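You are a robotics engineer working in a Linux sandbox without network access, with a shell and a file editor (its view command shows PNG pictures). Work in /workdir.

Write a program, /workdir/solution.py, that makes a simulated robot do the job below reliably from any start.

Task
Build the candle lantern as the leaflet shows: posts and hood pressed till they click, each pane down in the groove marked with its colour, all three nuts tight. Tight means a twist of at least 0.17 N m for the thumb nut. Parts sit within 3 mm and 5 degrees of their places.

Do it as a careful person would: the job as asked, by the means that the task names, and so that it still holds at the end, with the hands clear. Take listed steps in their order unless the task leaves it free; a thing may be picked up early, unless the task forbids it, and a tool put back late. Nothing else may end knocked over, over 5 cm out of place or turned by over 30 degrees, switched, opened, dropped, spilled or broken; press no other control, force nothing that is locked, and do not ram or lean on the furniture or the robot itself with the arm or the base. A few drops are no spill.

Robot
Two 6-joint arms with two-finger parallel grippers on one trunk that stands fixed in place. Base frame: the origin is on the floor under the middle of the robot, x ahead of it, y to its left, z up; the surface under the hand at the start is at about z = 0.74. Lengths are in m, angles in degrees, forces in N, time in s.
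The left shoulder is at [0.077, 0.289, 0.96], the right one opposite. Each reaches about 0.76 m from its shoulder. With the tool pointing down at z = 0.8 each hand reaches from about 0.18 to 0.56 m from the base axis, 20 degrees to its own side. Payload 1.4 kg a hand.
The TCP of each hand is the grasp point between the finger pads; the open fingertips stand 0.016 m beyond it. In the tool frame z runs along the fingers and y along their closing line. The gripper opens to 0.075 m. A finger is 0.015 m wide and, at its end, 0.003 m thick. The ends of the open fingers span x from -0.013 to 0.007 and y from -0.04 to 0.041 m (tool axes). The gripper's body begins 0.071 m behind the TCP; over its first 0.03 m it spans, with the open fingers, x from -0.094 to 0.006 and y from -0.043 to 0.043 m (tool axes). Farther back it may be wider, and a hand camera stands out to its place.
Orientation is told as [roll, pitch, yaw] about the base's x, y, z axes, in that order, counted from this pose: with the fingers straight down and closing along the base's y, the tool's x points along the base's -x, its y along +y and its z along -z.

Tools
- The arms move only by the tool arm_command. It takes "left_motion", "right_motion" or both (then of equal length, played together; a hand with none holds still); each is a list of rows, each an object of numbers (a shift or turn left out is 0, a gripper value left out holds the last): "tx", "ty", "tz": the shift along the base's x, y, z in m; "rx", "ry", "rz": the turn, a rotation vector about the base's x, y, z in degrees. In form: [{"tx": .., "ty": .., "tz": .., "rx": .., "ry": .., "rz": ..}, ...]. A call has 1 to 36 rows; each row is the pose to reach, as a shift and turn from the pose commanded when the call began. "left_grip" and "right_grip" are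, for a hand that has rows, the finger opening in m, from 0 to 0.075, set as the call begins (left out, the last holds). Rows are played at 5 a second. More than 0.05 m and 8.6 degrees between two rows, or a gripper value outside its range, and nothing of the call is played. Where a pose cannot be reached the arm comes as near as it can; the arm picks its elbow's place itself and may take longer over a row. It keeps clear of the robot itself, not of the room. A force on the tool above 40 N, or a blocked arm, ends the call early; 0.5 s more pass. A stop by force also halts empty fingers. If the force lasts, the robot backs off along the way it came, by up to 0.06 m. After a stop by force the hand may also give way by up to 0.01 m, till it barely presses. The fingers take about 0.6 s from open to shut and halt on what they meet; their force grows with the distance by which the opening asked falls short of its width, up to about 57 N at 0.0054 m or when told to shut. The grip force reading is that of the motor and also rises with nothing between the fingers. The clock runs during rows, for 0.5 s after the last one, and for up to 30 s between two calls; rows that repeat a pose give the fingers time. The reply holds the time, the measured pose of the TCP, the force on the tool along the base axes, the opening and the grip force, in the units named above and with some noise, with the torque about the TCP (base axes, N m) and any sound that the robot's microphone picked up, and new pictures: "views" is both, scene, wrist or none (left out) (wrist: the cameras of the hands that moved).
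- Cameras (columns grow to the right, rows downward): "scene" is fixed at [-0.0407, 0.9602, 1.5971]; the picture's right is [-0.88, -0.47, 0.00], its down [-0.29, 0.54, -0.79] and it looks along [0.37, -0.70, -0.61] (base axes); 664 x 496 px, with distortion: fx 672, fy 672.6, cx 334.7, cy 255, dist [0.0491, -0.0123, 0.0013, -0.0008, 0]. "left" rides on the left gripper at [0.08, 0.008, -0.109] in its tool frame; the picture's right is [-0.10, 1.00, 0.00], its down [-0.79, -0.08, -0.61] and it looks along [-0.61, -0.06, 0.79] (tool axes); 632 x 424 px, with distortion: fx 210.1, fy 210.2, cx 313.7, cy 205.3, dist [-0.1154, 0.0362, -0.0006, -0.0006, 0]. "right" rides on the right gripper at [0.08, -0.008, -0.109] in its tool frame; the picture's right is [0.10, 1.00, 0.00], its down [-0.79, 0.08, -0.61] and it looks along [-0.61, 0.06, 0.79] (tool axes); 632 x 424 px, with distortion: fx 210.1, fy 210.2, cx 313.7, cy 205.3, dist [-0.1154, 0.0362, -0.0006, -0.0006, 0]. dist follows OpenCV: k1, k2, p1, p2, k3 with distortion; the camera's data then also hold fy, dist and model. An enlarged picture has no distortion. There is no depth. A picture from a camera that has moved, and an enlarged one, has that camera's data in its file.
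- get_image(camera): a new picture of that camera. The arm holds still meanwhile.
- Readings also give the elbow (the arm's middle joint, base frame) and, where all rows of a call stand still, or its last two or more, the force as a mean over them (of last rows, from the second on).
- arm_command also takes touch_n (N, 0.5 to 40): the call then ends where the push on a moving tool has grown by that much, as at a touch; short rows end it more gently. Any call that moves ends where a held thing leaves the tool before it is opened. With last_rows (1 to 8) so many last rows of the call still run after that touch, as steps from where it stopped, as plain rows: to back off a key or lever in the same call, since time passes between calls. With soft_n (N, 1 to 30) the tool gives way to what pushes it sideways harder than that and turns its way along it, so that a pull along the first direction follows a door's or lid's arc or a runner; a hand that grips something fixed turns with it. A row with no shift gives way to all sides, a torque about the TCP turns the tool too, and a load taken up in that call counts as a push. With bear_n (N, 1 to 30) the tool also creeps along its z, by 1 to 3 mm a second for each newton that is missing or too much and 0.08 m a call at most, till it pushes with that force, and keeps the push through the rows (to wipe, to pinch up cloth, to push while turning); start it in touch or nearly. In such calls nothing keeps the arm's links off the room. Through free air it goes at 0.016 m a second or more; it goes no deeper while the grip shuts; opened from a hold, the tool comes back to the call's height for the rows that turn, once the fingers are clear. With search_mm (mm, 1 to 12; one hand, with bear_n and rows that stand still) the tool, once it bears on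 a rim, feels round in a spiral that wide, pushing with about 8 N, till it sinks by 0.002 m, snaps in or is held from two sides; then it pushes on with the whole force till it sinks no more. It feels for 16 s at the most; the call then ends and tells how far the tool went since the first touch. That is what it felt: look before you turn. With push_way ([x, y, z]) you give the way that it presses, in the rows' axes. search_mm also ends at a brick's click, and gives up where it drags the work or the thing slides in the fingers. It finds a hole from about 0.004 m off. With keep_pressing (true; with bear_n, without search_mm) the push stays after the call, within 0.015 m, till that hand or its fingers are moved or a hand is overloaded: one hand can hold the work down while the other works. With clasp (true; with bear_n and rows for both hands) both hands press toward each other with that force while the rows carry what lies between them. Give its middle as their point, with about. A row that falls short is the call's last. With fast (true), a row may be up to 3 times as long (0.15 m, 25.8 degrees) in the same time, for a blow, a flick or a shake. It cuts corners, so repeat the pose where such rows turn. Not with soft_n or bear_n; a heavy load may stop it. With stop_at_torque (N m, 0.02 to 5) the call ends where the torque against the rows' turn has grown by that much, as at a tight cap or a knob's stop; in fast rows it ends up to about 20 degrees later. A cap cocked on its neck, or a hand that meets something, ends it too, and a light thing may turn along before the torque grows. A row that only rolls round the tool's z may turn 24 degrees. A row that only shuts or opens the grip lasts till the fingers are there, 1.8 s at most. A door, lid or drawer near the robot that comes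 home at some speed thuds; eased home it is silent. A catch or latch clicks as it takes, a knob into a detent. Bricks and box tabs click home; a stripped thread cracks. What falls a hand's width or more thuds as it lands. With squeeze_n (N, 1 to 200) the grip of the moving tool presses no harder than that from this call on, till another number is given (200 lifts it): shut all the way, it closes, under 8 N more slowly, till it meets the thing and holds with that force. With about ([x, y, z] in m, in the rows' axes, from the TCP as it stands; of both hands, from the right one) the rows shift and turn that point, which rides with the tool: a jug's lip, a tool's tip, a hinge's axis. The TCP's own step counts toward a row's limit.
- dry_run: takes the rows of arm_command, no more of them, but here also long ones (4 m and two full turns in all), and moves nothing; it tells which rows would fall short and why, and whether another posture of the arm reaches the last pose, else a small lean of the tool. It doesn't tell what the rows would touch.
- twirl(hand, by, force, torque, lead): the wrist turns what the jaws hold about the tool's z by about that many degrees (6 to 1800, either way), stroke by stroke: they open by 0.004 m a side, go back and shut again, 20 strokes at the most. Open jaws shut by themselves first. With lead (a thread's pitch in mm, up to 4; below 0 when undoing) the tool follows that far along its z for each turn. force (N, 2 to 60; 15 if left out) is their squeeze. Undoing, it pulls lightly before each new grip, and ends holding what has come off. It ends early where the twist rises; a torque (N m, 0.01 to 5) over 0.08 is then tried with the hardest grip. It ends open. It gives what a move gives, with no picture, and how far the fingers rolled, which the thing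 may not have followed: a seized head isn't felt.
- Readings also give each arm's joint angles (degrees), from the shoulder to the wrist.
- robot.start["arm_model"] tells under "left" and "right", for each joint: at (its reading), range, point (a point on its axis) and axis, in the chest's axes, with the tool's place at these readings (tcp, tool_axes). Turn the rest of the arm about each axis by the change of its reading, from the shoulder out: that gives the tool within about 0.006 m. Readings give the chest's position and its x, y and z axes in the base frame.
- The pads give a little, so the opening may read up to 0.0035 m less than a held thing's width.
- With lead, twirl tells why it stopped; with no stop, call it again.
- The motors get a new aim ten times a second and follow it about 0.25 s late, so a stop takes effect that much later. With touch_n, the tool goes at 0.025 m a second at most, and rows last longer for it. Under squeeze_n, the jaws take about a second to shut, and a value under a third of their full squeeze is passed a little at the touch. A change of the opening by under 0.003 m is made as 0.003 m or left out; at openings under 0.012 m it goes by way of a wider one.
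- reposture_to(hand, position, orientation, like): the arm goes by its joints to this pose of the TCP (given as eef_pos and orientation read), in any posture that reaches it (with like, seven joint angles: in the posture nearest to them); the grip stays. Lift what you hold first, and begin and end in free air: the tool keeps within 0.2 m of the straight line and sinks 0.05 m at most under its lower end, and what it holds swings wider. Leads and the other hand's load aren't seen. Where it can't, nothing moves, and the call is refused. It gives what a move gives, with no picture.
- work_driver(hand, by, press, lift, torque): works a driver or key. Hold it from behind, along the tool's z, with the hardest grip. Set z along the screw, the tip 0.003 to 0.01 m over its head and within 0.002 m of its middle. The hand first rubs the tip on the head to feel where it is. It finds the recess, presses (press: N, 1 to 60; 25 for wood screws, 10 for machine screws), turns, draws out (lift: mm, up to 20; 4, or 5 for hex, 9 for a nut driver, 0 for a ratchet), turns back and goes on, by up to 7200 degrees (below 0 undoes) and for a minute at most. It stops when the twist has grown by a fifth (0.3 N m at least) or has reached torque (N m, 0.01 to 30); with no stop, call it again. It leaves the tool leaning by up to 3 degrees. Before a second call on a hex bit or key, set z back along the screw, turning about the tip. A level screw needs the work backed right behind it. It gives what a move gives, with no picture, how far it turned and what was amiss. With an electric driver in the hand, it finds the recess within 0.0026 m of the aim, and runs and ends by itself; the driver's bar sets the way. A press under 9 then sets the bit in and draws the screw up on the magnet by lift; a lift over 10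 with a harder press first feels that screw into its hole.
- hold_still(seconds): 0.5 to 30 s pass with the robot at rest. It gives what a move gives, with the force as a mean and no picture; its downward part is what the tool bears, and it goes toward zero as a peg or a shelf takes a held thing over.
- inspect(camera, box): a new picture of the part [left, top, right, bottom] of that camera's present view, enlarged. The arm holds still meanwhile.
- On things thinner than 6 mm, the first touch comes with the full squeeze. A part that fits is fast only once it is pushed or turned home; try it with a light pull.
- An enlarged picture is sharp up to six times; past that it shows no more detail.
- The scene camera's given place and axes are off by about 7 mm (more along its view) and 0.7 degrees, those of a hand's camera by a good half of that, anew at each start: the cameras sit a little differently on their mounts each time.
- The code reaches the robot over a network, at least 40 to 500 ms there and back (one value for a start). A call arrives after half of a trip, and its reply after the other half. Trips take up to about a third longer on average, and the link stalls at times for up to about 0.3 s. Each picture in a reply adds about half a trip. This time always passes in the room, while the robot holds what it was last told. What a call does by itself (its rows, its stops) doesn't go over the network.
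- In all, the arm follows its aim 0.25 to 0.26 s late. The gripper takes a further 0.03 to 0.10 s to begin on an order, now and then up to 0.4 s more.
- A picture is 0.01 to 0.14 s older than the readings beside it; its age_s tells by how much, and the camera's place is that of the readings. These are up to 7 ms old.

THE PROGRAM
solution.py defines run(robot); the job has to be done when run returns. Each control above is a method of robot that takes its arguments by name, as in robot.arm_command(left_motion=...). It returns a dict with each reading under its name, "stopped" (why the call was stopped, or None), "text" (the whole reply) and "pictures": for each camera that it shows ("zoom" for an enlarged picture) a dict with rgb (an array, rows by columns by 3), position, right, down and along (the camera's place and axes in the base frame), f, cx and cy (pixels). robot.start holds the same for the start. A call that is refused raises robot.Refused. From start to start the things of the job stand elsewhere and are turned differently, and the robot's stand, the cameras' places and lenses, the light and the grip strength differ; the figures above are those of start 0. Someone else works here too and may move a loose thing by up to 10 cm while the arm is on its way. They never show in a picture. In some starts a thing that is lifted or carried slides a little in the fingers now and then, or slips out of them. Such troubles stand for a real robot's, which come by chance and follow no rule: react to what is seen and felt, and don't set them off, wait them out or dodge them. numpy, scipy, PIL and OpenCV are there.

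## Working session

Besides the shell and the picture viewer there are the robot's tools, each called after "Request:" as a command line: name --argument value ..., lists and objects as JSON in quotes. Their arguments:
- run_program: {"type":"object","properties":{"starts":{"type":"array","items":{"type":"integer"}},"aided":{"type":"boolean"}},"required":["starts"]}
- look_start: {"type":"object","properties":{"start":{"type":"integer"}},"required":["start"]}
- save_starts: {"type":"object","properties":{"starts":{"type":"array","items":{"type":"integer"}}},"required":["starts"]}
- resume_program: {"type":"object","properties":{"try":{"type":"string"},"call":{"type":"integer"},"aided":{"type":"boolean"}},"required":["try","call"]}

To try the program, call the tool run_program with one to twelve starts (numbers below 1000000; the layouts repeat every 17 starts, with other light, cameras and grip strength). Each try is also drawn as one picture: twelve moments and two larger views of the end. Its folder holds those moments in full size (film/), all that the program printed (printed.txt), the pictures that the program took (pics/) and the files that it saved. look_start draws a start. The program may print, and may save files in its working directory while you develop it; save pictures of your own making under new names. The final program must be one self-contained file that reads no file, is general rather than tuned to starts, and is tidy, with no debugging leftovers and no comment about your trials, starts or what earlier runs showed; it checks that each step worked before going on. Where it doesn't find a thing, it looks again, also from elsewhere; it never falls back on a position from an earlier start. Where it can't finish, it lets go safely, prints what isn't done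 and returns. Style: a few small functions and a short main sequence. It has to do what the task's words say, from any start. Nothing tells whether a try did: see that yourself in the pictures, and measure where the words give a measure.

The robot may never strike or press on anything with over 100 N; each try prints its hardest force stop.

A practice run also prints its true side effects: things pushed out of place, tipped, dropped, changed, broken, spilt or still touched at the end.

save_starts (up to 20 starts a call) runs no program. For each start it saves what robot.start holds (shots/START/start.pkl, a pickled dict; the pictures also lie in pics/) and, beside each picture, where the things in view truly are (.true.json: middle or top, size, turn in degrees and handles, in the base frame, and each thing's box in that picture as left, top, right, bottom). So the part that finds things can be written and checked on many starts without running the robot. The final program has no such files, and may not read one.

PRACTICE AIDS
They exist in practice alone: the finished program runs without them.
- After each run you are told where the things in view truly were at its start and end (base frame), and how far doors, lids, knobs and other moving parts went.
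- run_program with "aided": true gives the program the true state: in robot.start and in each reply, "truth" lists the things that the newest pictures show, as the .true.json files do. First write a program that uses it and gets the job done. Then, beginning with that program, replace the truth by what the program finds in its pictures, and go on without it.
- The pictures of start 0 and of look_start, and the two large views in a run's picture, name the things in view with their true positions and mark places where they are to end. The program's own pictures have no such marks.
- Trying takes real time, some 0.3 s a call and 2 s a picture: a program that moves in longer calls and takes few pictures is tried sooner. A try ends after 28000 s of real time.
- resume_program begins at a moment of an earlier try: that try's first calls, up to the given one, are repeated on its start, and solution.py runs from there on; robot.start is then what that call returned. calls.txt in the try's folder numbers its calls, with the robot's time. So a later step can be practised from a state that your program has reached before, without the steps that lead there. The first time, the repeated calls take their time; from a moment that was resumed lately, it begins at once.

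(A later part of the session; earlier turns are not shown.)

```bash
cd /workdir; ls; cat build.sh; wc src/*.py; cat src/a_geometry.py src/b_shapes.py
```

```text
__pycache__
build.sh
dev
exp1.py
exp2.py
exp3.py
exp4.py
exp5.py
pics
runs
shots
solution.py
src
start0
tmp
#!/bin/bash
cd /workdir/src
if [ "$1" = final ]; then cat [a-w]_*.py | grep -v '#DEV' > ../solution.py; else cat [a-w]_*.py y_dev.py > ../dev/lib.py; cat ../dev/lib.py ${1:-z_exp.py} > ../solution.py; fi
python3 -m py_compile ../solution.py
   111    404   2980 src/a_geometry.py
   266   1426  11136 src/b_shapes.py
   197   1391  11109 src/c_vision.py
   330   1967  16726 src/d_arm.py
   266   1381  11515 src/e_cell.py
   306   1647  14374 src/f_survey.py
   122    807   6050 src/g_plan.py
   354   1804  15189 src/h_skills.py
   171    785   6965 src/w_main.py
    82    325   5112 src/y_dev.py
    25     65   1260 src/z_exp.py
    16     37    833 src/z_lag.py
    72    191   4018 src/z_nut.py
     8     18    354 src/z_over.py
  2326  12248 107621 total
"""Build the candle lantern.

Every part is known as a wire model that is fitted to the edges in the pictures.  The same fits
calibrate the arms.  One hand carries a part, while its own camera and that of the other hand
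line the part up with its place, and see afterwards that it sits there.
"""
import contextlib
import functools
import itertools
from dataclasses import dataclass

import cv2
import numpy as np
from scipy.spatial import ConvexHull, cKDTree
from scipy.spatial.transform import Rotation

TABLE = 0.74
UP = np.array([0.0, 0.0, 1.0])
DOWN = np.diag([-1.0, 1.0, -1.0])
DEGREE = np.pi / 180


class Trouble(Exception):
    """A step did not work out."""


# ---------------------------------------------------------------- poses (4 x 4 matrices)

def norm(v):
    return np.linalg.norm(v, axis=-1)


def unit(v):
    return v / norm(v)[..., None]


def spin(vector):
    return cv2.Rodrigues(np.asarray(vector, float))[0]


def spin_vector(matrix):
    return cv2.Rodrigues(np.ascontiguousarray(matrix[:3, :3]))[0][:, 0]


def pose(position=(0, 0, 0), axes=np.eye(3)):
    result = np.eye(4)
    result[:3, :3], result[:3, 3] = axes, position
    return result


def turned(degrees):
    return pose(axes=spin(UP * degrees * DEGREE))


def standing(position, degrees=0):
    return pose((*position[:2], TABLE)) @ turned(degrees)


def raised(place, height):
    return pose(UP * height) @ place


def heading(vector):
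    return np.arctan2(vector[1], vector[0]) / DEGREE


def inverse(place):
    return pose(-place[:3, 3] @ place[:3, :3], place[:3, :3].T)


def apply(place, points):
    return points @ place[:3, :3].T + place[:3, 3]


def nudge(place, step):
    """The place after a shift and turn (six numbers) along its own axes."""
    return place @ pose(step[:3], spin(step[3:]))


def gap(start, end):
    """The nudge that leads from one place to another."""
    change = inverse(start) @ end
    return np.r_[change[:3, 3], spin_vector(change)]


def carry(place):
    """The matrix that tells a small nudge of a place in the axes that the place is given in."""
    (x, y, z), axes = place[:3, 3], place[:3, :3]
    result = np.zeros((6, 6))
    result[:3, :3] = result[3:, 3:] = axes
    result[:3, 3:] = np.array([(0, -z, y), (z, 0, -x), (-y, x, 0)]) @ axes
    return result


def line(start, end, step=0.01, degrees=4):
    """Evenly spaced places on the straight way, without the first."""
    change = gap(start, end)
    count = int(max(norm(change[:3]) / step, norm(change[3:]) / DEGREE / degrees)) + 1
    return [nudge(start, change * (k + 1) / count) for k in range(count)]


def doubt(across, height, lean, turn):
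    """How far a pose may be off (m and degrees), as the columns of a matrix of nudges."""
    return np.diag([across, across, height, lean * DEGREE, lean * DEGREE, turn * DEGREE])


def joined(*doubts):
    values, vectors = np.linalg.eigh(sum(d @ d.T for d in doubts))
    return vectors * np.sqrt(np.maximum(values, 1e-14))


# ---------------------------------------------------------------- wire models

class Solid:
    """A convex body, by its corners and its faces (normal and offset)."""

    def __init__(self, corners, faces):
        self.corners, self.faces = corners, faces
        self.middle = corners.mean(0)
        self.radius = norm(corners - self.middle).max()

    def at(self, place):
        return Solid(apply(place, self.corners), self.faces @ inverse(place))


class Shape:
    """Edges (point, direction, side seen from), cones, solids, points on the skin, and the edges' contrast."""

    def __init__(self, edges=np.zeros((0, 3, 3)), cones=(), solids=(), skin=np.zeros((0, 3)), contrast=0.08):
        self.edges, self.cones, self.solids, self.skin = edges, list(cones), list(solids), skin
        self.contrast = contrast

    def __add__(self, other):
        return Shape(np.r_[self.edges, other.edges], self.cones + other.cones,
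                     self.solids + other.solids, np.r_[self.skin, other.skin], self.contrast)

    def at(self, place):
        edges = self.edges @ place[:3, :3].T
        edges[:, 0] += place[:3, 3]
        return Shape(edges, [(apply(place, ends), radii) for ends, radii in self.cones],
                     [s.at(place) for s in self.solids], apply(place, self.skin), self.contrast)

    def around(self, radius, angles):
        return sum((self.at(turned(a) @ pose((radius, 0, 0))) for a in angles), Shape())

    def outline(self, eye):
        """Points and directions of the edges that face the eye, and of the cones' contours."""
        edges = self.edges[((eye - self.edges[:, 0]) * self.edges[:, 2]).sum(1) >= 0]
        points, ways = [edges[:, 0]], [edges[:, 1]]
        for (a, b), (r0, r1) in self.cones:
            axis = unit(b - a)
            height = (eye - a) @ axis
            out = eye - a - axis * height
            cosine = (r0 + (r1 - r0) * height / norm(b - a)) / norm(out)
            aside = np.cross(axis, unit(out)) * np.sqrt(max(0, 1 - cosine ** 2))
            for side in (1, -1) if abs(cosine) < 1 else ():
                way = cosine * unit(out) + side * aside
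                points.append(spaced(a + r0 * way, b + r1 * way, 0.003))
                ways.append(np.tile(unit(points[-1][1] - points[-1][0]), (len(points[-1]), 1)))
        return np.concatenate(points), np.concatenate(ways)


def hidden(points, eye, solids):
    """Which of the points lie behind one of the solids."""
    result = np.zeros(len(points), bool)
    rays = unit(points - eye)
    for body in solids:
        middle = body.middle - eye
        near = np.flatnonzero(middle @ middle - (rays @ middle) ** 2 < body.radius ** 2)
        if len(near):
            a = points[near] @ body.faces[:, :3].T + body.faces[:, 3] + 0.00025
            b = body.faces[:, :3] @ eye + body.faces[:, 3] + 0.00025
            t = a / np.where(a == b, 1e-12, a - b)
            result[near] |= np.where(b < a, t, 0).max(1, initial=0) < np.where(b >= a, t, 1).min(1, initial=1)
    return result


def spaced(a, b, step):
    count = max(2, round(norm(b - a) / step))
    return a + (b - a) * ((np.arange(count) + 0.5) / count)[:, None]


def polygon(count, radius, z):
    angles = np.arange(count) * 2 * np.pi / count
    return np.c_[radius * np.cos(angles), radius * np.sin(angles), np.full(count, z)]


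def oblong(x, y, z):
    return np.array([(x, y, z), (-x, y, z), (-x, -y, z), (x, -y, z)], float)


def strokes(starts, ends, step=0.003):
    return Shape(np.array([(point, unit(b - a), (0, 0, 0))
                           for a, b in zip(starts, ends) for point in spaced(a, b, step)]))


def loop(corners, step=0.003):
    return strokes(corners, np.roll(corners, -1, 0), step)


def ring(radius, z, inside=False, step=0.002):
    """A circle; one inside a hole shows from the far side only."""
    points = polygon(max(16, round(2 * np.pi * radius / step)), radius, z)
    out = points * (1, 1, 0) / radius
    return Shape(np.stack([points, np.cross(UP, out), (UP - out) * inside], 1))


def solid(*corners):
    corners = np.concatenate(corners).astype(float)
    hull = ConvexHull(corners)
    skin = []
    for a, b, c in corners[hull.simplices]:
        n = int(max(norm(b - a), norm(c - a), norm(c - b)) / 0.004) + 1
        i, j = np.triu_indices(n + 1)
        skin.append(a + np.outer(i, b - c) / n + np.outer(j, c - a) / n)
    skin = np.concatenate(skin)
    keep = np.unique(np.round(skin / (0.006, 0.006, 0.003)), axis=0, return_index=True)[1]
    return Shape(solids=[Solid(corners, np.unique(hull.equations.round(7), axis=0))], skin=skin[keep])


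def block(low, high):
    return solid(list(itertools.product(*zip(low, high))))


def cage(lower, upper, step=0.003):
    return loop(lower, step) + loop(upper, step) + strokes(lower, upper, step)


def prism(lower, upper, step=0.003):
    return cage(lower, upper, step) + solid(lower, upper)


def cone(r0, z0, r1, z1):
    contour = Shape(cones=[(np.outer((z0, z1), UP), (r0, r1))])
    return contour + solid(polygon(16, r0, z0), polygon(16, r1, z1))


def tube(radius, z0, z1):
    return cone(radius, z0, radius, z1)


def drum(radius, z0, z1):
    return tube(radius, z0, z1) + ring(radius, z0) + ring(radius, z1)


# ---------------------------------------------------------------- the parts of the kit

CORNERS, SIDES = range(0, 360, 60), range(30, 360, 60)
RODS, POST_HOLES = CORNERS[::2], CORNERS[1::2]
CORNER_RADIUS, GROOVE_RADIUS, MARK_RADIUS = 0.074, 0.0641, 0.0738
PITCH = 0.036  # between the parts in a rack
THREAD = 0.0063  # how far a nut is screwed down from where it first comes to rest


def slots(z):
    mouth = loop(oblong(0.0041, 0.0286, z), 0.004) + loop(oblong(0.0021, 0.0266, z - 0.002), 0.004)
    return mouth.around(GROOVE_RADIUS, SIDES)


def base_shape():
    plate = cage(polygon(6, 0.0918, 0), polygon(6, 0.0918, 0.016))
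    plate += Shape(solids=solid(polygon(6, 0.0918, 0), polygon(6, 0.0918, 0.014)).solids,
                   skin=solid(polygon(6, 0.0918, 0), polygon(6, 0.0918, 0.016)).skin)
    recess = ring(0.0275, 0.016) + ring(0.0264, 0.0141, True)
    mark = loop(oblong(0.004, 0.015, 0.0161), 0.002)
    hole = ring(0.00615, 0.016) + ring(0.0048, 0.0144, True)
    rod = tube(0.00287, 0.016, 0.148) + ring(0.0024, 0.1487)
    return (plate + recess + slots(0.016) + mark.around(MARK_RADIUS, SIDES)
            + hole.around(CORNER_RADIUS, POST_HOLES) + rod.around(CORNER_RADIUS, RODS))


def frame_shape():
    def bar(height):
        return solid(*[polygon(6, r, z)[:2] for r in (0.0623, 0.092) for z in (0, height)])

    rims = cage(polygon(6, 0.092, 0), polygon(6, 0.092, 0.012))
    rims += loop(polygon(6, 0.0623, 0)) + loop(polygon(6, 0.0623, 0.012))
    bars = Shape(solids=bar(0.0098).solids, skin=bar(0.012).skin).around(0, CORNERS)
    hole = ring(0.0054, 0.012) + ring(0.0038, 0.0104, True)
    return rims + bars + slots(0.012) + hole.around(CORNER_RADIUS, CORNERS)


def roof_shape():
    plate = prism(polygon(6, 0.092, 0.0128), polygon(6, 0.092, 0.0145))
    hip = prism(polygon(6, 0.048, 0.0145), polygon(6, 0.0189, 0.036))
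    chimney = tube(0.0159, 0.036, 0.056) + ring(0.0159, 0.056) + tube(0.0123, 0.056, 0.0647)
    return plate + hip + chimney + ring(0.0109, 0.066) + ring(0.0036, 0.0145).around(CORNER_RADIUS, RODS)


def cup_shape():
    wall = Shape(cones=tube(0.0253, 0, 0.018).cones, solids=tube(0.0253, 0, 0.015).solids,
                 skin=tube(0.0253, 0, 0.018).skin)
    return wall + ring(0.0253, 0) + ring(0.0253, 0.018) + ring(0.0231, 0.018) + ring(0.021, 0.0151, True)


def candle_shape():
    body = tube(0.0198, 0.001, 0.0587) + ring(0.0198, 0.001) + ring(0.0188, 0.06)
    return Shape(contrast=0.035) + body + tube(0.001, 0.06, 0.07)


def post_shape():
    return tube(0.0044, 0.001, 0.009) + drum(0.00644, 0.009, 0.105) + tube(0.0029, 0.105, 0.1135) + ring(0.0018, 0.115)


def nut_shape():
    return tube(0.012, 0.0045, 0.013) + ring(0.012, 0.0045) + ring(0.0116, 0.014) + ring(0.0037, 0.014)


def hood_shape():
    eye = Shape(skin=tube(0.012, 0.028, 0.053).skin)
    return tube(0.017, 0, 0.0168) + ring(0.017, 0) + ring(0.022, 0.017) + cone(0.022, 0.017, 0.004, 0.028) + eye


@dataclass(frozen=True)
class Grip:
    """Where to take a part: the point between the pads, the width there, and how low the fingertips go."""
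    point: tuple
    width: float
    floor: float
    yaws: tuple = (0,)


@dataclass(frozen=True, eq=False)
class Kind:
    """A sort of part.  It looks the same after a turn by its period; a round one has none.

    On the way to its seat it must be lined up at each of the mouths (heights above the seat).
    """
    name: str
    shape: Shape
    hue: float
    period: int
    grip: Grip = None
    mouths: tuple = ()
    weight: float = 0.5
    clicks: bool = False

    def turns(self):
        return [turned(a) for a in range(0, 360, self.period or 15)]


def corner(angle, radius, z):
    return turned(angle) @ pose((radius, 0, z))


BRASS, COPPER, BEECH, WALNUT, GLASS, WAX = 0.66, 0.27, 0.58, -1, -2, -3
BASE = Kind('base', base_shape(), WALNUT, 120,
            Grip((CORNER_RADIUS, 0, 0.12), 0.006, 0.107, (90, 70, 110, 270, 250, 290)), weight=7)
CUP = Kind('cup', cup_shape(), BRASS, 0, Grip((0, 0, 0.014), 0.0506, 0.0095), (0.005,), 0.8)
CANDLE = Kind('candle', candle_shape(), WAX, 0, Grip((0, 0, 0.05), 0.04, 0.04), (0.015,), 0.7)
SLEEVE = Kind('sleeve', drum(0.00644, 0, 0.096) + ring(0.0055, 0.096), BRASS, 0,
              Grip((0, 0, 0.085), 0.013, 0.074), (0.133,))
POST = Kind('post', post_shape(), BRASS, 0, Grip((0, 0, 0.094), 0.013, 0.083), (0.009,), 0.9, True)
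FRAME = Kind('frame', frame_shape(), WALNUT, 60, Grip((0, 0.0668, 0.008), 0.0257, 0.003, (0, 180)), (0.037, 0.01), 0.9)
PANE = Kind('pane', prism(oblong(0.0015, 0.026, 0), oblong(0.0015, 0.026, 0.125)), GLASS, 180,
            Grip((0, 0, 0.122), 0.003, 0.117, (90,)), (0.1155, 0.0075), 0.4)
ROOF = Kind('roof', roof_shape(), COPPER, 120, Grip((0, 0, 0.049), 0.032, 0.04, range(0, 120, 15)), (0.0122,), 2)
NUT = Kind('nut', nut_shape(), BRASS, 0, Grip((0, 0, 0.009), 0.025, 0.0035), (0.0055,))
HOOD = Kind('hood', hood_shape(), COPPER, 0, Grip((0, 0, 0.0172), 0.0445, 0.008), (0.0103,), 0.5, True)
POST_RACK = Kind('post rack', prism(oblong(0.0245, 0.112, 0), oblong(0.0245, 0.112, 0.0155), 0.005), BEECH, 360)
PANE_RACK = Kind('pane rack', prism(oblong(0.111, 0.0367, 0), oblong(0.111, 0.0367, 0.025), 0.005), BEECH, 180)
SEATS = {
    CUP: [pose((0, 0, 0.011))],
    CANDLE: [pose((0, 0, 0.014))],
    SLEEVE: [corner(a, CORNER_RADIUS, 0.016) for a in RODS],
    POST: [corner(a, CORNER_RADIUS, 0.007) for a in POST_HOLES],
    FRAME: [pose((0, 0, 0.112))],
    PANE: [corner(a, GROOVE_RADIUS, 0.0085) for a in SIDES],
    ROOF: [pose((0, 0, 0.124))],
    NUT: [corner(a, CORNER_RADIUS, 0.138 + THREAD) for a in RODS],
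    HOOD: [pose((0, 0, 0.1797))]}
RACKED = {
    POST_RACK: [(POST, pose((0, (k + 0.5) * PITCH, 0.007))) for k in range(3)]
               + [(SLEEVE, pose((0, -(k + 0.5) * PITCH, 0.016))) for k in range(3)],
    PANE_RACK: [(PANE, pose(((k - 2.5) * PITCH, 0, 0.006))) for k in range(6)]}
```

```bash
cd /workdir; cat src/c_vision.py src/d_arm.py
```

```text
# ---------------------------------------------------------------- fitting wire models to pictures

class View:
    """An enlarged picture, the place of its camera, and the robot's own solids in it."""

    def __init__(self, picture, camera):
        self.focal, self.centre = picture['f'], np.array([picture['cx'], picture['cy']])
        self.light = cv2.GaussianBlur((picture['rgb'].astype('f4') / 255) ** 2, (0, 0), 0.8)
        self.size = np.array(self.light.shape[1::-1])
        self.camera, self.posture = camera, camera.posture(picture)
        self.place, self.blur, self.hiders, self.maps = camera.placed(self.posture)[0], np.zeros((6, 6)), [], {}

    def project(self, points):
        seen = apply(inverse(self.place), points)
        return seen[..., :2] / np.maximum(seen[..., 2:], 0.01) * self.focal + self.centre

    def shows(self, pixels):
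        return ((pixels > 3) & (pixels < self.size - 4)).all(-1)

    def gather(self, maps, layers, points):
        """The values of maps (of any scale) at points; 0 outside the picture."""
        pixels = self.project(points)
        index = ((pixels + 0.5) * maps.shape[2] / self.size[0]).astype(int)
        index = np.clip(index, 0, np.array(maps.shape[:0:-1]) - 1)
        return np.where(self.shows(pixels), maps[layers, index[..., 1], index[..., 0]], 0).astype('f4')

    def edge_maps(self, blur, contrast):
        """Blurred maps of the edges' strength, for eight directions."""
        if (blur, contrast) not in self.maps:
            scale = 1 if blur < 4 else 0.5
            image = cv2.resize(255 * np.sqrt(self.light), None, fx=scale, fy=scale, interpolation=cv2.INTER_AREA)
            gx, gy = (cv2.Sobel(image, -1, *order, scale=1 / 8) for order in ((1, 0), (0, 1)))
            xx, yy, xy = (np.einsum('ijk,ijk->ij', a, b) for a, b in ((gx, gx), (gy, gy), (gx, gy)))
            power, angle = (xx + yy) / (image.mean(2) + 30) ** 2, np.arctan2(2 * xy, xx - yy)
            strength = power / (power + contrast ** 2)
            layers = (strength * np.exp(6 * np.cos(angle - np.float32(k * np.pi / 4)) - 6) for k in range(8))
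            layers = (cv2.GaussianBlur(cv2.GaussianBlur(m, (0, 0), 1) ** 2, (0, 0), blur * scale) for m in layers)
            self.maps[blur, contrast] = np.sqrt(np.array(list(layers)) * blur * scale).astype('f2')
        return self.maps[blur, contrast]

    def tint(self, hue):
        """A map of how well each pixel's colour goes with a material."""
        colour = np.sqrt(self.light)
        colour *= 0.5 / np.median(colour[::4, ::4], (0, 1))
        red, green, blue = colour.transpose(2, 0, 1)
        strength = (colour.max(2) - colour.min(2)) / (colour.max(2) + 0.05)
        if hue == WAX:
            return np.clip(2 - 5 * strength, 0, 1) * np.clip(10 * green - 2.8, 0, 1)
        if hue == WALNUT:
            return np.clip(4.5 - 10 * red, 0, 1) * np.clip(12 * (red - blue) / (red + 0.05), 0, 1)
        if hue == GLASS:
            return np.clip(5 * strength - 0.7, 0, 1)
        shade = (green - blue) / np.maximum(red - blue, 0.01)
        return np.clip(5 * strength - 0.7, 0, 1) * np.exp(-((shade - hue) / 0.3) ** 2)

    def crossings(self, pixels, normals, reach, contrast):
        """Offsets and strengths of the picture's edges along short lines through pixels."""
        steps = np.arange(-reach - 2, reach + 2.1, 0.5)
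        spots = pixels[:, None] + steps[:, None] * normals[:, None]
        along = normals[:, None, ::-1] * (1, -1)
        profile = sum(cv2.remap(self.light, (spots + k * along).astype('f4'), None, cv2.INTER_LINEAR,
                                borderMode=cv2.BORDER_REPLICATE) for k in (-1.5, 0, 1.5)) / 3
        slope, level = norm(profile[:, 2:] - profile[:, :-2]), profile[:, 2:-2].mean(2) + 1e-4
        a, b, c = slope[:, :-2], slope[:, 1:-1], slope[:, 2:]
        power, peak = (b / (2 * level + 0.235 * np.sqrt(level))) ** 2, (b > a) & (b >= c)
        offsets = steps[2:-2] + 0.25 * (a - c) / np.minimum(a - 2 * b + c, -1e-6)
        return offsets * peak, power / (power + contrast ** 2) * peak


class Outline:
    """The edge points of a shape that one view shows."""

    def __init__(self, view, shape, place, hiders=()):
        eye = view.place[:3, 3]
        self.view, self.contrast = view, shape.contrast
        self.points, self.ways = shape.outline(apply(inverse(place), eye))
        spots = apply(place, self.points)
        keep = view.shows(view.project(spots)) & ((spots - eye) @ view.place[:3, 2] > 0.02)
        keep &= abs((unit(spots - eye) * (self.ways @ place[:3, :3].T)).sum(1)) < 0.98
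        keep[keep] &= ~hidden(self.points[keep], apply(inverse(place), eye), shape.solids)
        keep[keep] &= ~hidden(spots[keep], eye, [*hiders, *view.hiders])
        self.points, self.ways = self.points[keep], self.ways[keep]

    def drawn(self, place):
        """Pixels, the edges' normals there, and how the pixels move as the place is nudged."""
        view, local = self.view, inverse(self.view.place) @ place
        seen = apply(local, self.points)
        slopes = (local[:2, :3] - seen[:, :2, None] / seen[:, 2:, None] * local[2, :3]) * view.focal / seen[:, 2:, None]
        normals = unit(np.einsum('nij,nj->ni', slopes, self.ways))[:, ::-1] * (1, -1)
        slopes = np.concatenate([slopes, np.cross(self.points[:, None], slopes)], 2)
        return view.project(apply(place, self.points)), normals, slopes

    def sample(self, place, count):
        """Some of the points, with the layer of the edge maps that each belongs to."""
        some = np.random.default_rng(0).permutation(len(self.points))[:count]
        normals = self.drawn(place)[1][some]
        return self.points[some], np.round(np.arctan2(normals[:, 1], normals[:, 0]) * 8 / np.pi).astype(int) % 8

    def measure(self, place, width):
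        """For each point: the slope of its offset, the offset of the nearest edge, and a weight."""
        pixels, normals, slopes = self.drawn(place)
        offsets, strengths = self.view.crossings(pixels, normals, int(2.5 * width) + 1, self.contrast)
        weights = strengths ** 2 * np.exp(-0.5 * (offsets / width) ** 2)
        best = np.arange(len(pixels)), weights.argmax(1)
        return np.einsum('ni,nij->nj', normals, slopes), offsets[best], weights[best]


@dataclass
class Fit:
    """A fitted place, how firmly the pictures hold it, and the share of the edges that they show."""
    place: np.ndarray
    firmness: np.ndarray
    quality: float


def outlines(views, shape, place, hiders):
    found = [Outline(view, shape, place, hiders) for view in views]
    return [outline for outline in found if len(outline.points) >= 12]


def search(traces, place, spread):
    """Try random places within the spread, from coarse to fine, and return the best."""
    random = np.random.default_rng(0)
    samples = [trace.sample(place, 200 // len(traces)) for trace in traces]
    motion = np.concatenate([trace.drawn(place)[2] for trace in traces]) @ spread
    _, reach, ways = np.linalg.svd(motion.reshape(-1, 6) / np.sqrt(len(motion)), full_matrices=False)
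    best, scatter = np.zeros((1, 6)), 1.2 * np.eye(6)
    for blur in [b for b in (12, 12, 6, 6, 3, 3, 1.5, 1.5) if b <= max(norm(reach) / 2, 3)]:
        tries = np.r_[best, random.choice(best, 1000) + random.normal(size=(1000, 6)) @ scatter]
        steps = tries @ spread.T
        turns = Rotation.from_rotvec(steps[:, 3:]).as_matrix().transpose(0, 2, 1)
        score = sum(trace.view.gather(trace.view.edge_maps(blur, trace.contrast), layers,
                                      apply(place, points @ turns + steps[:, None, :3])).sum(1)
                    for trace, (points, layers) in zip(traces, samples))
        best = tries[np.argsort(0.004 * (tries ** 2).sum(1) - score / (score.max() + 1e-9))[:30]]
        scatter = np.minimum(0.7 * blur / (reach + 1e-9), 0.5)[:, None] * ways
    return nudge(place, spread @ best[0])


def fit(views, shape, guess, spread, hiders=()):
    """The place near the guess where the shape's edges lie on those of the pictures.

    The unknowns are a nudge within the spread, and for each view one within its own blur.
    """
    traces = outlines(views, shape, guess, hiders)
    place = search(traces, guess, spread) if traces else guess
    step = np.r_[np.linalg.solve(spread, gap(guess, place)), np.zeros(6 * len(views))]
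    local = carry(inverse(guess))
    mixes = {view: np.hstack([spread] + [local @ other.blur * (other is view) for other in views]) for view in views}
    for widths in ((3, 2, 1.5), (1.5, 1, 1, 1)):
        traces = outlines(views, shape, place, hiders)
        if not traces:
            return Fit(guess, np.zeros((6, 6)), 0)
        for width in widths:
            measures = [trace.measure(nudge(guess, mixes[trace.view] @ step), width) for trace in traces]
            slopes, offsets, weights = map(np.concatenate, zip(*measures))
            mixed = np.concatenate([m[0] @ mixes[trace.view] for m, trace in zip(measures, traces)])
            trust = weights / (1.5 * width) ** 2
            step += np.linalg.solve(mixed.T * trust @ mixed + np.eye(len(step)), mixed.T * trust @ offsets - step)
            place = nudge(guess, spread @ step[:6])
    return Fit(place, slopes.T * trust @ slopes, weights.mean())


def likeness(view, shape, hue, starts, spots):
    """How well colours and edges go with a shape, for each of the starts moved to each of the spots."""
    tint, skin = view.tint(hue)[None], shape.skin[::len(shape.skin) // 30 + 1]
    scores = np.array([view.gather(tint, 0, spots[:, None] + apply(start, skin)).mean(1) for start in starts])
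    scores[scores < 0.3] = 0
    patches = np.round(spots[:, :2] / 0.1) @ (1, 100)
    for start, score in zip(starts, scores):
        for patch in np.unique(patches[score > 0]):
            near = (patches == patch) & (score > 0)
            place = pose(spots[near].mean(0)) @ start
            points, layers = Outline(view, shape, place).sample(place, 100)
            edges = view.gather(view.edge_maps(3, shape.contrast), layers, spots[near, None] + apply(start, points))
            score[near] *= edges.sum(1) / (len(points) + 10)
    return scores


def scan(views, shape, hue, starts, spots, hiders):
    """The likeliest places of a shape, as one of the starts moved to one of the spots."""
    scores, counts = np.zeros((len(starts), len(spots))), np.full(len(spots), 0.5)
    for view in views:
        shown = view.shows(view.project(spots))
        shown[shown] = ~hidden(spots[shown] + 0.015 * UP, view.place[:3, 3], hiders + view.hiders)
        if shown.any():
            scores[:, shown] += likeness(view, shape, hue, starts, spots[shown])
            counts += shown
    scores, places = scores / counts, []
    least = 0.3 * scores.max(initial=0.03)
    while len(places) < 5 and scores.max(initial=0) > least:
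        k, spot = np.unravel_index(scores.argmax(), scores.shape)
        places.append(pose(spots[spot]) @ starts[k])
        scores[:, norm(spots - spots[spot]) < max(0.02, 0.4 * np.ptp(shape.skin, axis=0)[:2].min())] = 0
    return places


# ---------------------------------------------------------------- cameras and arms

LINKS = np.array([(0, 0, 0), (0.02, 0, 0), (0, 0, 0.264), (0.245, 0, 0.06), (0, 0, -0.074), (0, 0, 0)])
TOOL = pose((-0.044, 0, -0.1663), DOWN)
AXES = np.eye(3)[[2, 1, 1, 1, 0, 2]]
UPPER_ARM, FOREARM, STRAIGHT = 0.264, np.hypot(0.245, 0.06), -np.arctan2(0.245, 0.06)
LOWEST = np.array([-114, -54, STRAIGHT / DEGREE + 8, -175, -84, -115]) * DEGREE
HIGHEST = np.array([114, 114, 82, -5, 84, 115]) * DEGREE
MASSES = np.array([0, 1.47, 0.98, 0.47, 0.4, 0.65])
CENTRES = np.array([(0, 0, 0, 1), (0, 0, 0.13, 1), (0.12, 0, 0.055, 1), (0, 0, -0.055, 1), (0, 0, 0, 1),
                    (0, 0, -0.08, 1)])
LIMBS = (block((-0.045, -0.045, 0), (0.045, 0.045, 0.3)), block((-0.04, -0.045, 0.01), (0.29, 0.045, 0.11)),
         block((-0.045, -0.06, -0.12), (0.075, 0.06, 0.04)))
STIFFNESS = np.array([80, 80, 80, 10, 10, 10])
WIDE = 0.075

# A joint's true angle differs from its reading by an offset, by sag and slack under its load, by
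# play as the motor pulls and by a gain.  The shoulder and the camera sit a little off as well.
USUAL_ERRORS = np.r_[[0] * 6, 0, 0.0007, 0.0007, 0.005, 0.006, 0, [0] * 6,
                     -0.0028, -0.0007, -0.0002, -0.0003, -0.0008, -0.0007, [0] * 18]
ERROR_SIZES = np.r_[[0.02] * 3, [0.05] * 3, 1e-6, 0.001, 0.0015, 0.005, 0.008, 1e-6,
                    [1e-6] * 3, 0.002, 0.002, 1e-6, [0.0005] * 6, [0.006] * 6,
                    [0.003] * 3, [0.006] * 3, 0.003, 0.003, 0.006, [0.007] * 3]

# A joint rests off its aim by an offset and by friction, each with a share that grows with its
# load, and by the weight of what is held.
USUAL_LAGS = np.r_[[0] * 6, [-0.02] * 6, np.array([0.2, 0.12, 0.28, 0.3, 0.25, 0.33]) * DEGREE, 0, 0.08, 0.05, 0.05, 0.08, 0, 0]
LAG_SIZES = np.r_[[0.002] * 6, [0.025] * 6, [0.0015] * 6, [0.025] * 6, 0]


def chain(shoulder, angles):
    """The places of the six joints and of the tool."""
    places = [shoulder]
    for link, axis, angle in zip(LINKS, AXES, angles):
        places.append(places[-1] @ pose(link, spin(axis * angle)))
    return np.array(places[1:] + [places[-1] @ TOOL])


def unchain(shoulder, tool):
    """The joint angles for a place of the tool; out of reach the elbow is straight."""
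    wrist = inverse(shoulder) @ tool @ inverse(TOOL)
    x, y, z = wrist[:3, 3]
    swing = np.arctan2(y, x)
    axes = spin(-swing * UP) @ wrist[:3, :3]
    pitch = np.arctan2(axes[0, 2], axes[2, 2])
    out, up = np.hypot(x, y) - 0.02 + 0.074 * np.sin(pitch), z + 0.074 * np.cos(pitch)
    bend = np.arccos(np.clip((out ** 2 + up ** 2 - UPPER_ARM ** 2 - FOREARM ** 2) / (2 * UPPER_ARM * FOREARM), -1, 1))
    lean = np.arctan2(out, up) - np.arctan2(FOREARM * np.sin(bend), UPPER_ARM + FOREARM * np.cos(bend))
    return np.array([swing, lean, bend + STRAIGHT, pitch - lean - bend - STRAIGHT,
                     -np.arcsin(np.clip(axes[1, 2], -1, 1)), np.arctan2(axes[1, 0], axes[1, 1])])


def joint_axes(places):
    return np.einsum('nij,nj->ni', places[:6, :3, :3], AXES)


def joint_loads(places):
    """The torques that the arm's weight puts on the joints."""
    moments = np.einsum('nij,nj->ni', places[:6, :2], CENTRES) * MASSES[:, None]
    levers = np.cumsum(moments[::-1], 0)[::-1] - np.cumsum(MASSES[::-1])[::-1, None] * places[:6, :2, 3]
    axes = joint_axes(places)
    return 9.81 * (levers[:, 0] * axes[:, 1] - levers[:, 1] * axes[:, 0])


def pointing(point, yaw, tilt):
    """The tool at a point, leaning from straight down by tilt toward the heading yaw."""
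    return pose(point) @ turned(yaw) @ pose(axes=spin((0, -tilt * DEGREE, 0)) @ DOWN)


def camera_place(picture):
    left, _, right = np.linalg.svd(np.c_[picture['right'], picture['down'], picture['along']])
    return pose(picture['position'], left @ right)


@functools.lru_cache(None)
def hand_shape(opening):
    """Tips (2), fingers (4), body, motor, camera and its strut as solids in the tool's axes."""
    levels = [(0.016, -0.005, 0.003), (-0.012, -0.031, 0.008), (-0.05, -0.069, 0.024), (-0.075, -0.1, 0.037)]
    shape = Shape()
    for pair, side in itertools.product(zip(levels, levels[1:]), (1, -1)):
        shape += solid([(x, side * (opening / 2 + y), z)
                        for z, back, thickness in pair for x in (0.007, back) for y in (0, thickness)])
    camera = block((-0.012, -0.019, -0.024), (0.012, 0.019, 0)).at(pose((0.08, 0, -0.109), spin((0, -0.66, 0))))
    return (shape + block((-0.096, -0.055, -0.105), (0.008, 0.055, -0.071))
            + block((-0.08, -0.036, -0.21), (-0.008, 0.036, -0.105))
            + camera + block((-0.02, -0.012, -0.137), (0.085, 0.012, -0.118)))


def finger_shape(opening):
    """The edges of the fingers as their own camera sees them."""
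    outer = np.array([(0.0068, 0.0031, 0.014), (0.007, 0.0076, -0.012), (0.0071, 0.0226, -0.048)])
    inner = np.array([(-0.0055, 0, 0.014), (-0.0172, 0.0001, 0.0016), (-0.0549, 0.0027, -0.04)])
    end = np.array([(0.0065, 0.0002, 0.016), (0.0065, 0.002, 0.016)])
    edges = sum((strokes(p[:-1], p[1:], 0.0015) for p in (outer, inner, end, end)), Shape()).edges
    edges[:, 0, 1] += opening / 2
    return Shape(np.r_[edges, edges * (1, -1, 1)])


class Camera:
    """The fixed camera, with what is known of how far it sits from its given place."""

    def __init__(self, robot, name):
        self.robot, self.name, self.lens = robot, name, robot.start['pictures'][name]
        self.mount = camera_place(self.lens)
        self.expect(np.zeros(6), np.array([0.005, 0.005, 0.01, 0.01, 0.01, 0.01]))

    def expect(self, usual, sizes):
        self.usual, self.sizes, self.errors, self.spread = usual, sizes, usual.copy(), np.diag(sizes)

    def given_place(self):
        return self.mount

    def posture(self, picture=None):
        return None

    def placed(self, posture):
        """The camera's true place, and how it moves with each of the errors."""
        place = nudge(self.mount, self.errors)
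        return place, carry(place)

    def look(self, points, margin):
        """An enlarged picture of a point, or of several, with a margin around."""
        seen = apply(inverse(self.placed(self.posture())[0]), np.reshape(points, (-1, 1, 3)))
        rays = (seen[..., :2] + margin * np.array([(1, 0), (-1, 0), (0, 1), (0, -1)])) / np.maximum(seen[..., 2:], 0.03)
        rays = rays.reshape(-1, 2)
        square = np.minimum((rays ** 2).sum(1, keepdims=True), 3)
        k1, k2 = self.lens['dist'][:2]
        pixels = rays * (1 + k1 * square + k2 * square ** 2) * self.lens['f'] + (self.lens['cx'], self.lens['cy'])
        size = np.array(self.lens['rgb'].shape[1::-1])
        low = np.clip(np.minimum(pixels.min(0), pixels.mean(0) - 60), 0, size - 120)
        box = np.r_[low, np.clip(pixels.max(0), low + 120, size)].astype(int).tolist()
        return View(self.ask('inspect', camera=self.name, box=box)['pictures']['zoom'], self)

    def ask(self, control, **arguments):
        try:
            return getattr(self.robot, control)(**arguments)
        except self.robot.Refused as refusal:
            raise Trouble(refusal) from None


class Arm(Camera):
    """An arm and its camera.  Angles are as read; places are true ones."""

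    def __init__(self, robot, name):
        super().__init__(robot, name)
        self.expect(USUAL_ERRORS, ERROR_SIZES)
        self.side = 1 if name == 'left' else -1
        self.shoulder = pose(np.add(robot.start['chest position'], (0.06, 0.3 * self.side, 0)).round(3))
        self.read(robot.start)
        self.mount = inverse(chain(self.shoulder, self.angles)[-1]) @ self.mount
        self.lags, self.lag_cover = USUAL_LAGS.copy(), np.diag(LAG_SIZES ** 2)
        self.children, self.shut, self.clicked, self.partner = [], False, False, None
        self.take_over(robot.start)

    def read(self, reply):
        self.reply = reply
        axes = Rotation.from_euler('xyz', reply[self.name + '_orientation'], degrees=True).as_matrix() @ DOWN
        self.angles = unchain(self.shoulder, pose(reply[self.name + '_eef_pos'], axes))
        self.opening = reply[self.name + '_grip_width']

    def take_over(self, reply):
        """Command the arm to stay where it stands, so that the command is known."""
        self.read(reply)
        self.aim, aim = self.angles, self.aiming(self.angles)
        tool = chain(self.shoulder, aim)[-1]
        orientation = Rotation.from_matrix(tool[:3, :3] @ DOWN).as_euler('xyz', degrees=True)
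        with contextlib.suppress(Trouble):
            self.read(self.ask('reposture_to', hand=self.name, position=tool[:3, 3].tolist(),
                               orientation=orientation.tolist(), like=list(reply[self.name + '_joint angles'])))
            self.aim = self.angles if self.reply['stopped'] else aim
        say('    take over', self.name, ((self.aim - self.angles) / DEGREE).round(1), self.reply.get('stopped'))  #DEV

    def causes(self, angles, lag=np.zeros(6)):
        loads = joint_loads(chain(self.shoulder, angles))
        return np.array([np.ones(6), loads, np.tanh(loads / 0.05), np.clip(lag / 0.004, -1, 1),
                         angles - (0, 0.5, 0, -1.2, 0, 0)])

    def slip(self, causes):
        return (self.errors[:30].reshape(5, 6) * causes).sum(0)

    def places(self, angles, lag=np.zeros(6)):
        return chain(nudge(self.shoulder, self.errors[30:36]), angles + self.slip(self.causes(angles, lag)))

    @property
    def place(self):
        return self.places(*self.posture())[-1]

    def posture(self, picture=None):
        if picture:
            self.angles = unchain(self.shoulder, camera_place(picture) @ inverse(self.mount))
        return self.angles, self.aim - self.angles

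    def placed(self, posture):
        places = self.places(*posture)
        place, axes = places[-1] @ nudge(self.mount, self.errors[36:]), joint_axes(places)
        screws = np.c_[np.cross(places[:6, :3, 3], axes), axes].T
        return place, np.hstack([screws * cause for cause in self.causes(*posture)]
                                + [carry(self.shoulder), carry(place)])

    def solve(self, tool):
        """The angles that bring the tool to a place, or None."""
        true = angles = unchain(nudge(self.shoulder, self.errors[30:36]), tool)
        near_trunk = true[1] < 0 and -UPPER_ARM * np.sin(true[1]) * np.sin(true[0]) * self.side > 0.07
        if near_trunk or (true < LOWEST - 0.1).any() or (true > HIGHEST + 0.1).any():
            return None
        for _ in range(2):
            angles = true - self.slip(self.causes(angles))
        return angles if (angles > LOWEST).all() and (angles < HIGHEST).all() else None

    def shape(self):
        return hand_shape(round(self.opening, 3)).at(self.place)

    def limbs(self):
        return sum((limb.at(place) for limb, place in zip(LIMBS, self.places(self.angles)[1:])), Shape())

    def command(self, rows, **options):
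        reply = self.ask('arm_command', **{self.name + '_motion': rows}, **options)
        self.read(reply)
        self.clicked |= 'snap' in reply['text'] or 'click' in reply['text']
        if reply['stopped'] or 'out of reach' in reply['text']:
            self.take_over(reply)
            self.partner.take_over(self.reply)
        if reply['stopped']:
            raise Trouble(reply['stopped'])

    def play(self, aims, opening=None):
        """Command these angles one after the other."""
        aims, tools = [self.aim, *aims], [chain(self.shoulder, a)[-1] for a in (self.aim, *aims)]
        k = 1
        while k < len(aims):
            change = gap(tools[k - 1], tools[k])
            if norm(change[:3]) < 0.045 and norm(change[3:]) < 8.4 * DEGREE:
                k += 1
            else:
                aims.insert(k, (aims[k - 1] + aims[k]) / 2)
                tools.insert(k, chain(self.shoulder, aims[k])[-1])
        for k in range(0, len(aims) - 1, 36):
            start, *rest = tools[k:k + 37]
            rows = [np.r_[t[:3, 3] - start[:3, 3], spin_vector(t @ inverse(start)) / DEGREE] for t in rest]
            self.aim = aims[k + len(rest)]
            self.command([dict(zip(('tx', 'ty', 'tz', 'rx', 'ry', 'rz'), r.tolist())) for r in rows],
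                         **({} if opening is None else {self.name + '_grip': min(opening, WIDE)}))

    def lag_terms(self, angles, lead):
        places = self.places(angles)
        loads = joint_loads(places) / STIFFNESS
        held = (places[-1] @ self.children[0].local if self.children else places[-1])[:3, 3]
        return np.c_[np.eye(6), np.diag(loads), np.diag(lead), np.diag(lead * abs(loads)), self.bearing(angles, held, UP)]

    def aiming(self, angles, lead=np.zeros(6)):
        """The aim that brings the arm to these angles, if each joint comes from below (1) or above (-1)."""
        return angles + self.lag_terms(angles, lead) @ self.lags

    def expect_weight(self, weight):
        self.lag_cover[-1], self.lag_cover[:, -1] = 0, 0
        self.lags[-1], self.lag_cover[-1, -1] = weight, (0.4 * weight) ** 2

    def leading(self, path):
        """Aims for a path of angles that lead each joint by its friction, and the last lead."""
        rest, last, aims = self.aiming(self.angles), self.angles, []
        lead = np.clip((self.aim - rest) / np.maximum(self.aiming(last, np.ones(6)) - rest, 0.001), -1, 1)
        for angles in path:
            lead, last = np.clip(lead + (angles - last) / (0.12 * DEGREE), -1, 1), angles
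            aims.append(self.aiming(angles, lead))
        return aims, lead

    def learn(self, lead):
        """Learn from where the arm has come to rest in free air."""
        places, terms = self.places(self.angles), self.lag_terms(self.angles, lead)
        axes = joint_axes(places)
        by_tool = np.linalg.inv(np.c_[np.cross(axes, places[-1, :3, 3] - places[:6, :3, 3]), axes].T)
        noise = by_tool @ doubt(0.0009, 0.0009, 0.2, 0.2) ** 2 @ by_tool.T + np.diag((0.02 - 0.018 * abs(lead)) ** 2)
        self.lag_cover[:6, :6] += np.eye(6) * 0.0003 ** 2
        surprise = self.aim - self.angles - terms @ self.lags
        firmness = np.linalg.inv(terms @ self.lag_cover @ terms.T + noise)
        gain = self.lag_cover @ terms.T @ firmness / max(1, surprise @ firmness @ surprise / 15)
        self.lags, self.lag_cover = self.lags + gain @ surprise, self.lag_cover - gain @ terms @ self.lag_cover

    def glide(self, path, opening=None, free=True):
        """Follow a path of angles and ease into its end."""
        before = [self.angles, *path][-2]
        aims, lead = self.leading([*path[:-1], *(before + share * (path[-1] - before) for share in (0.6, 0.9, 1))])
        self.play(aims, opening)
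        if free:
            self.learn(lead)
        say(f'    glide {self.name} miss',((path[-1]-self.angles)/DEGREE).round(2),'lead',lead.round(1),'mm',(1e3*(self.place-self.places(path[-1])[-1])[:3,3]).round(1),'w %.2f'%self.lags[-1])  #DEV

    def bear_along(self, path, force):
        """Follow a path of angles while bearing down with a force."""
        aims = [aim + self.bearing(angles, self.places(angles)[-1, :3, 3], -force * UP)
                for aim, angles in zip(self.leading(path)[0], path)]
        self.play(aims + aims[-1:] * 2)

    def way(self, tools):
        path = [self.solve(tool) for tool in tools]
        if any(angles is None for angles in path):
            raise Trouble('out of reach')
        return path

    def move(self, tool, step=0.01, free=True):
        self.glide(self.way(line(self.place, tool, step)), free=free)

    def reach(self, tool, tolerance, local=np.eye(4)):
        """Move through free air till the readings have the tool, or a place that it carries, where it belongs."""
        for _ in range(3):
            self.move(tool, 0.008)
            if norm(((self.place - tool) @ local)[:3, 3] * (1, 1, 0.6)) < tolerance:
                break

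    def bearing(self, angles, point, force):
        """How far the aim must lie beyond the angles to give a force at a point."""
        places = self.places(angles)
        return np.cross(joint_axes(places), point - places[:6, :3, 3]) @ force / STIFFNESS

    def push(self, point, forces):
        """Push with these forces at a point, one after the other."""
        rest = self.aiming(self.angles)
        self.play([rest + self.bearing(self.angles, point, force) for force in forces])

    def relax(self):
        self.play([self.aiming(self.angles)])

    def grip(self, opening, squeeze=200):
        self.shut = opening == 0
        self.command([{}], squeeze_n=squeeze, **{self.name + '_grip': min(opening, WIDE)})

    def grips(self, kind):
        return self.shut and max(kind.grip.width - 0.005, 0.0008) < self.opening < kind.grip.width + 0.003
```

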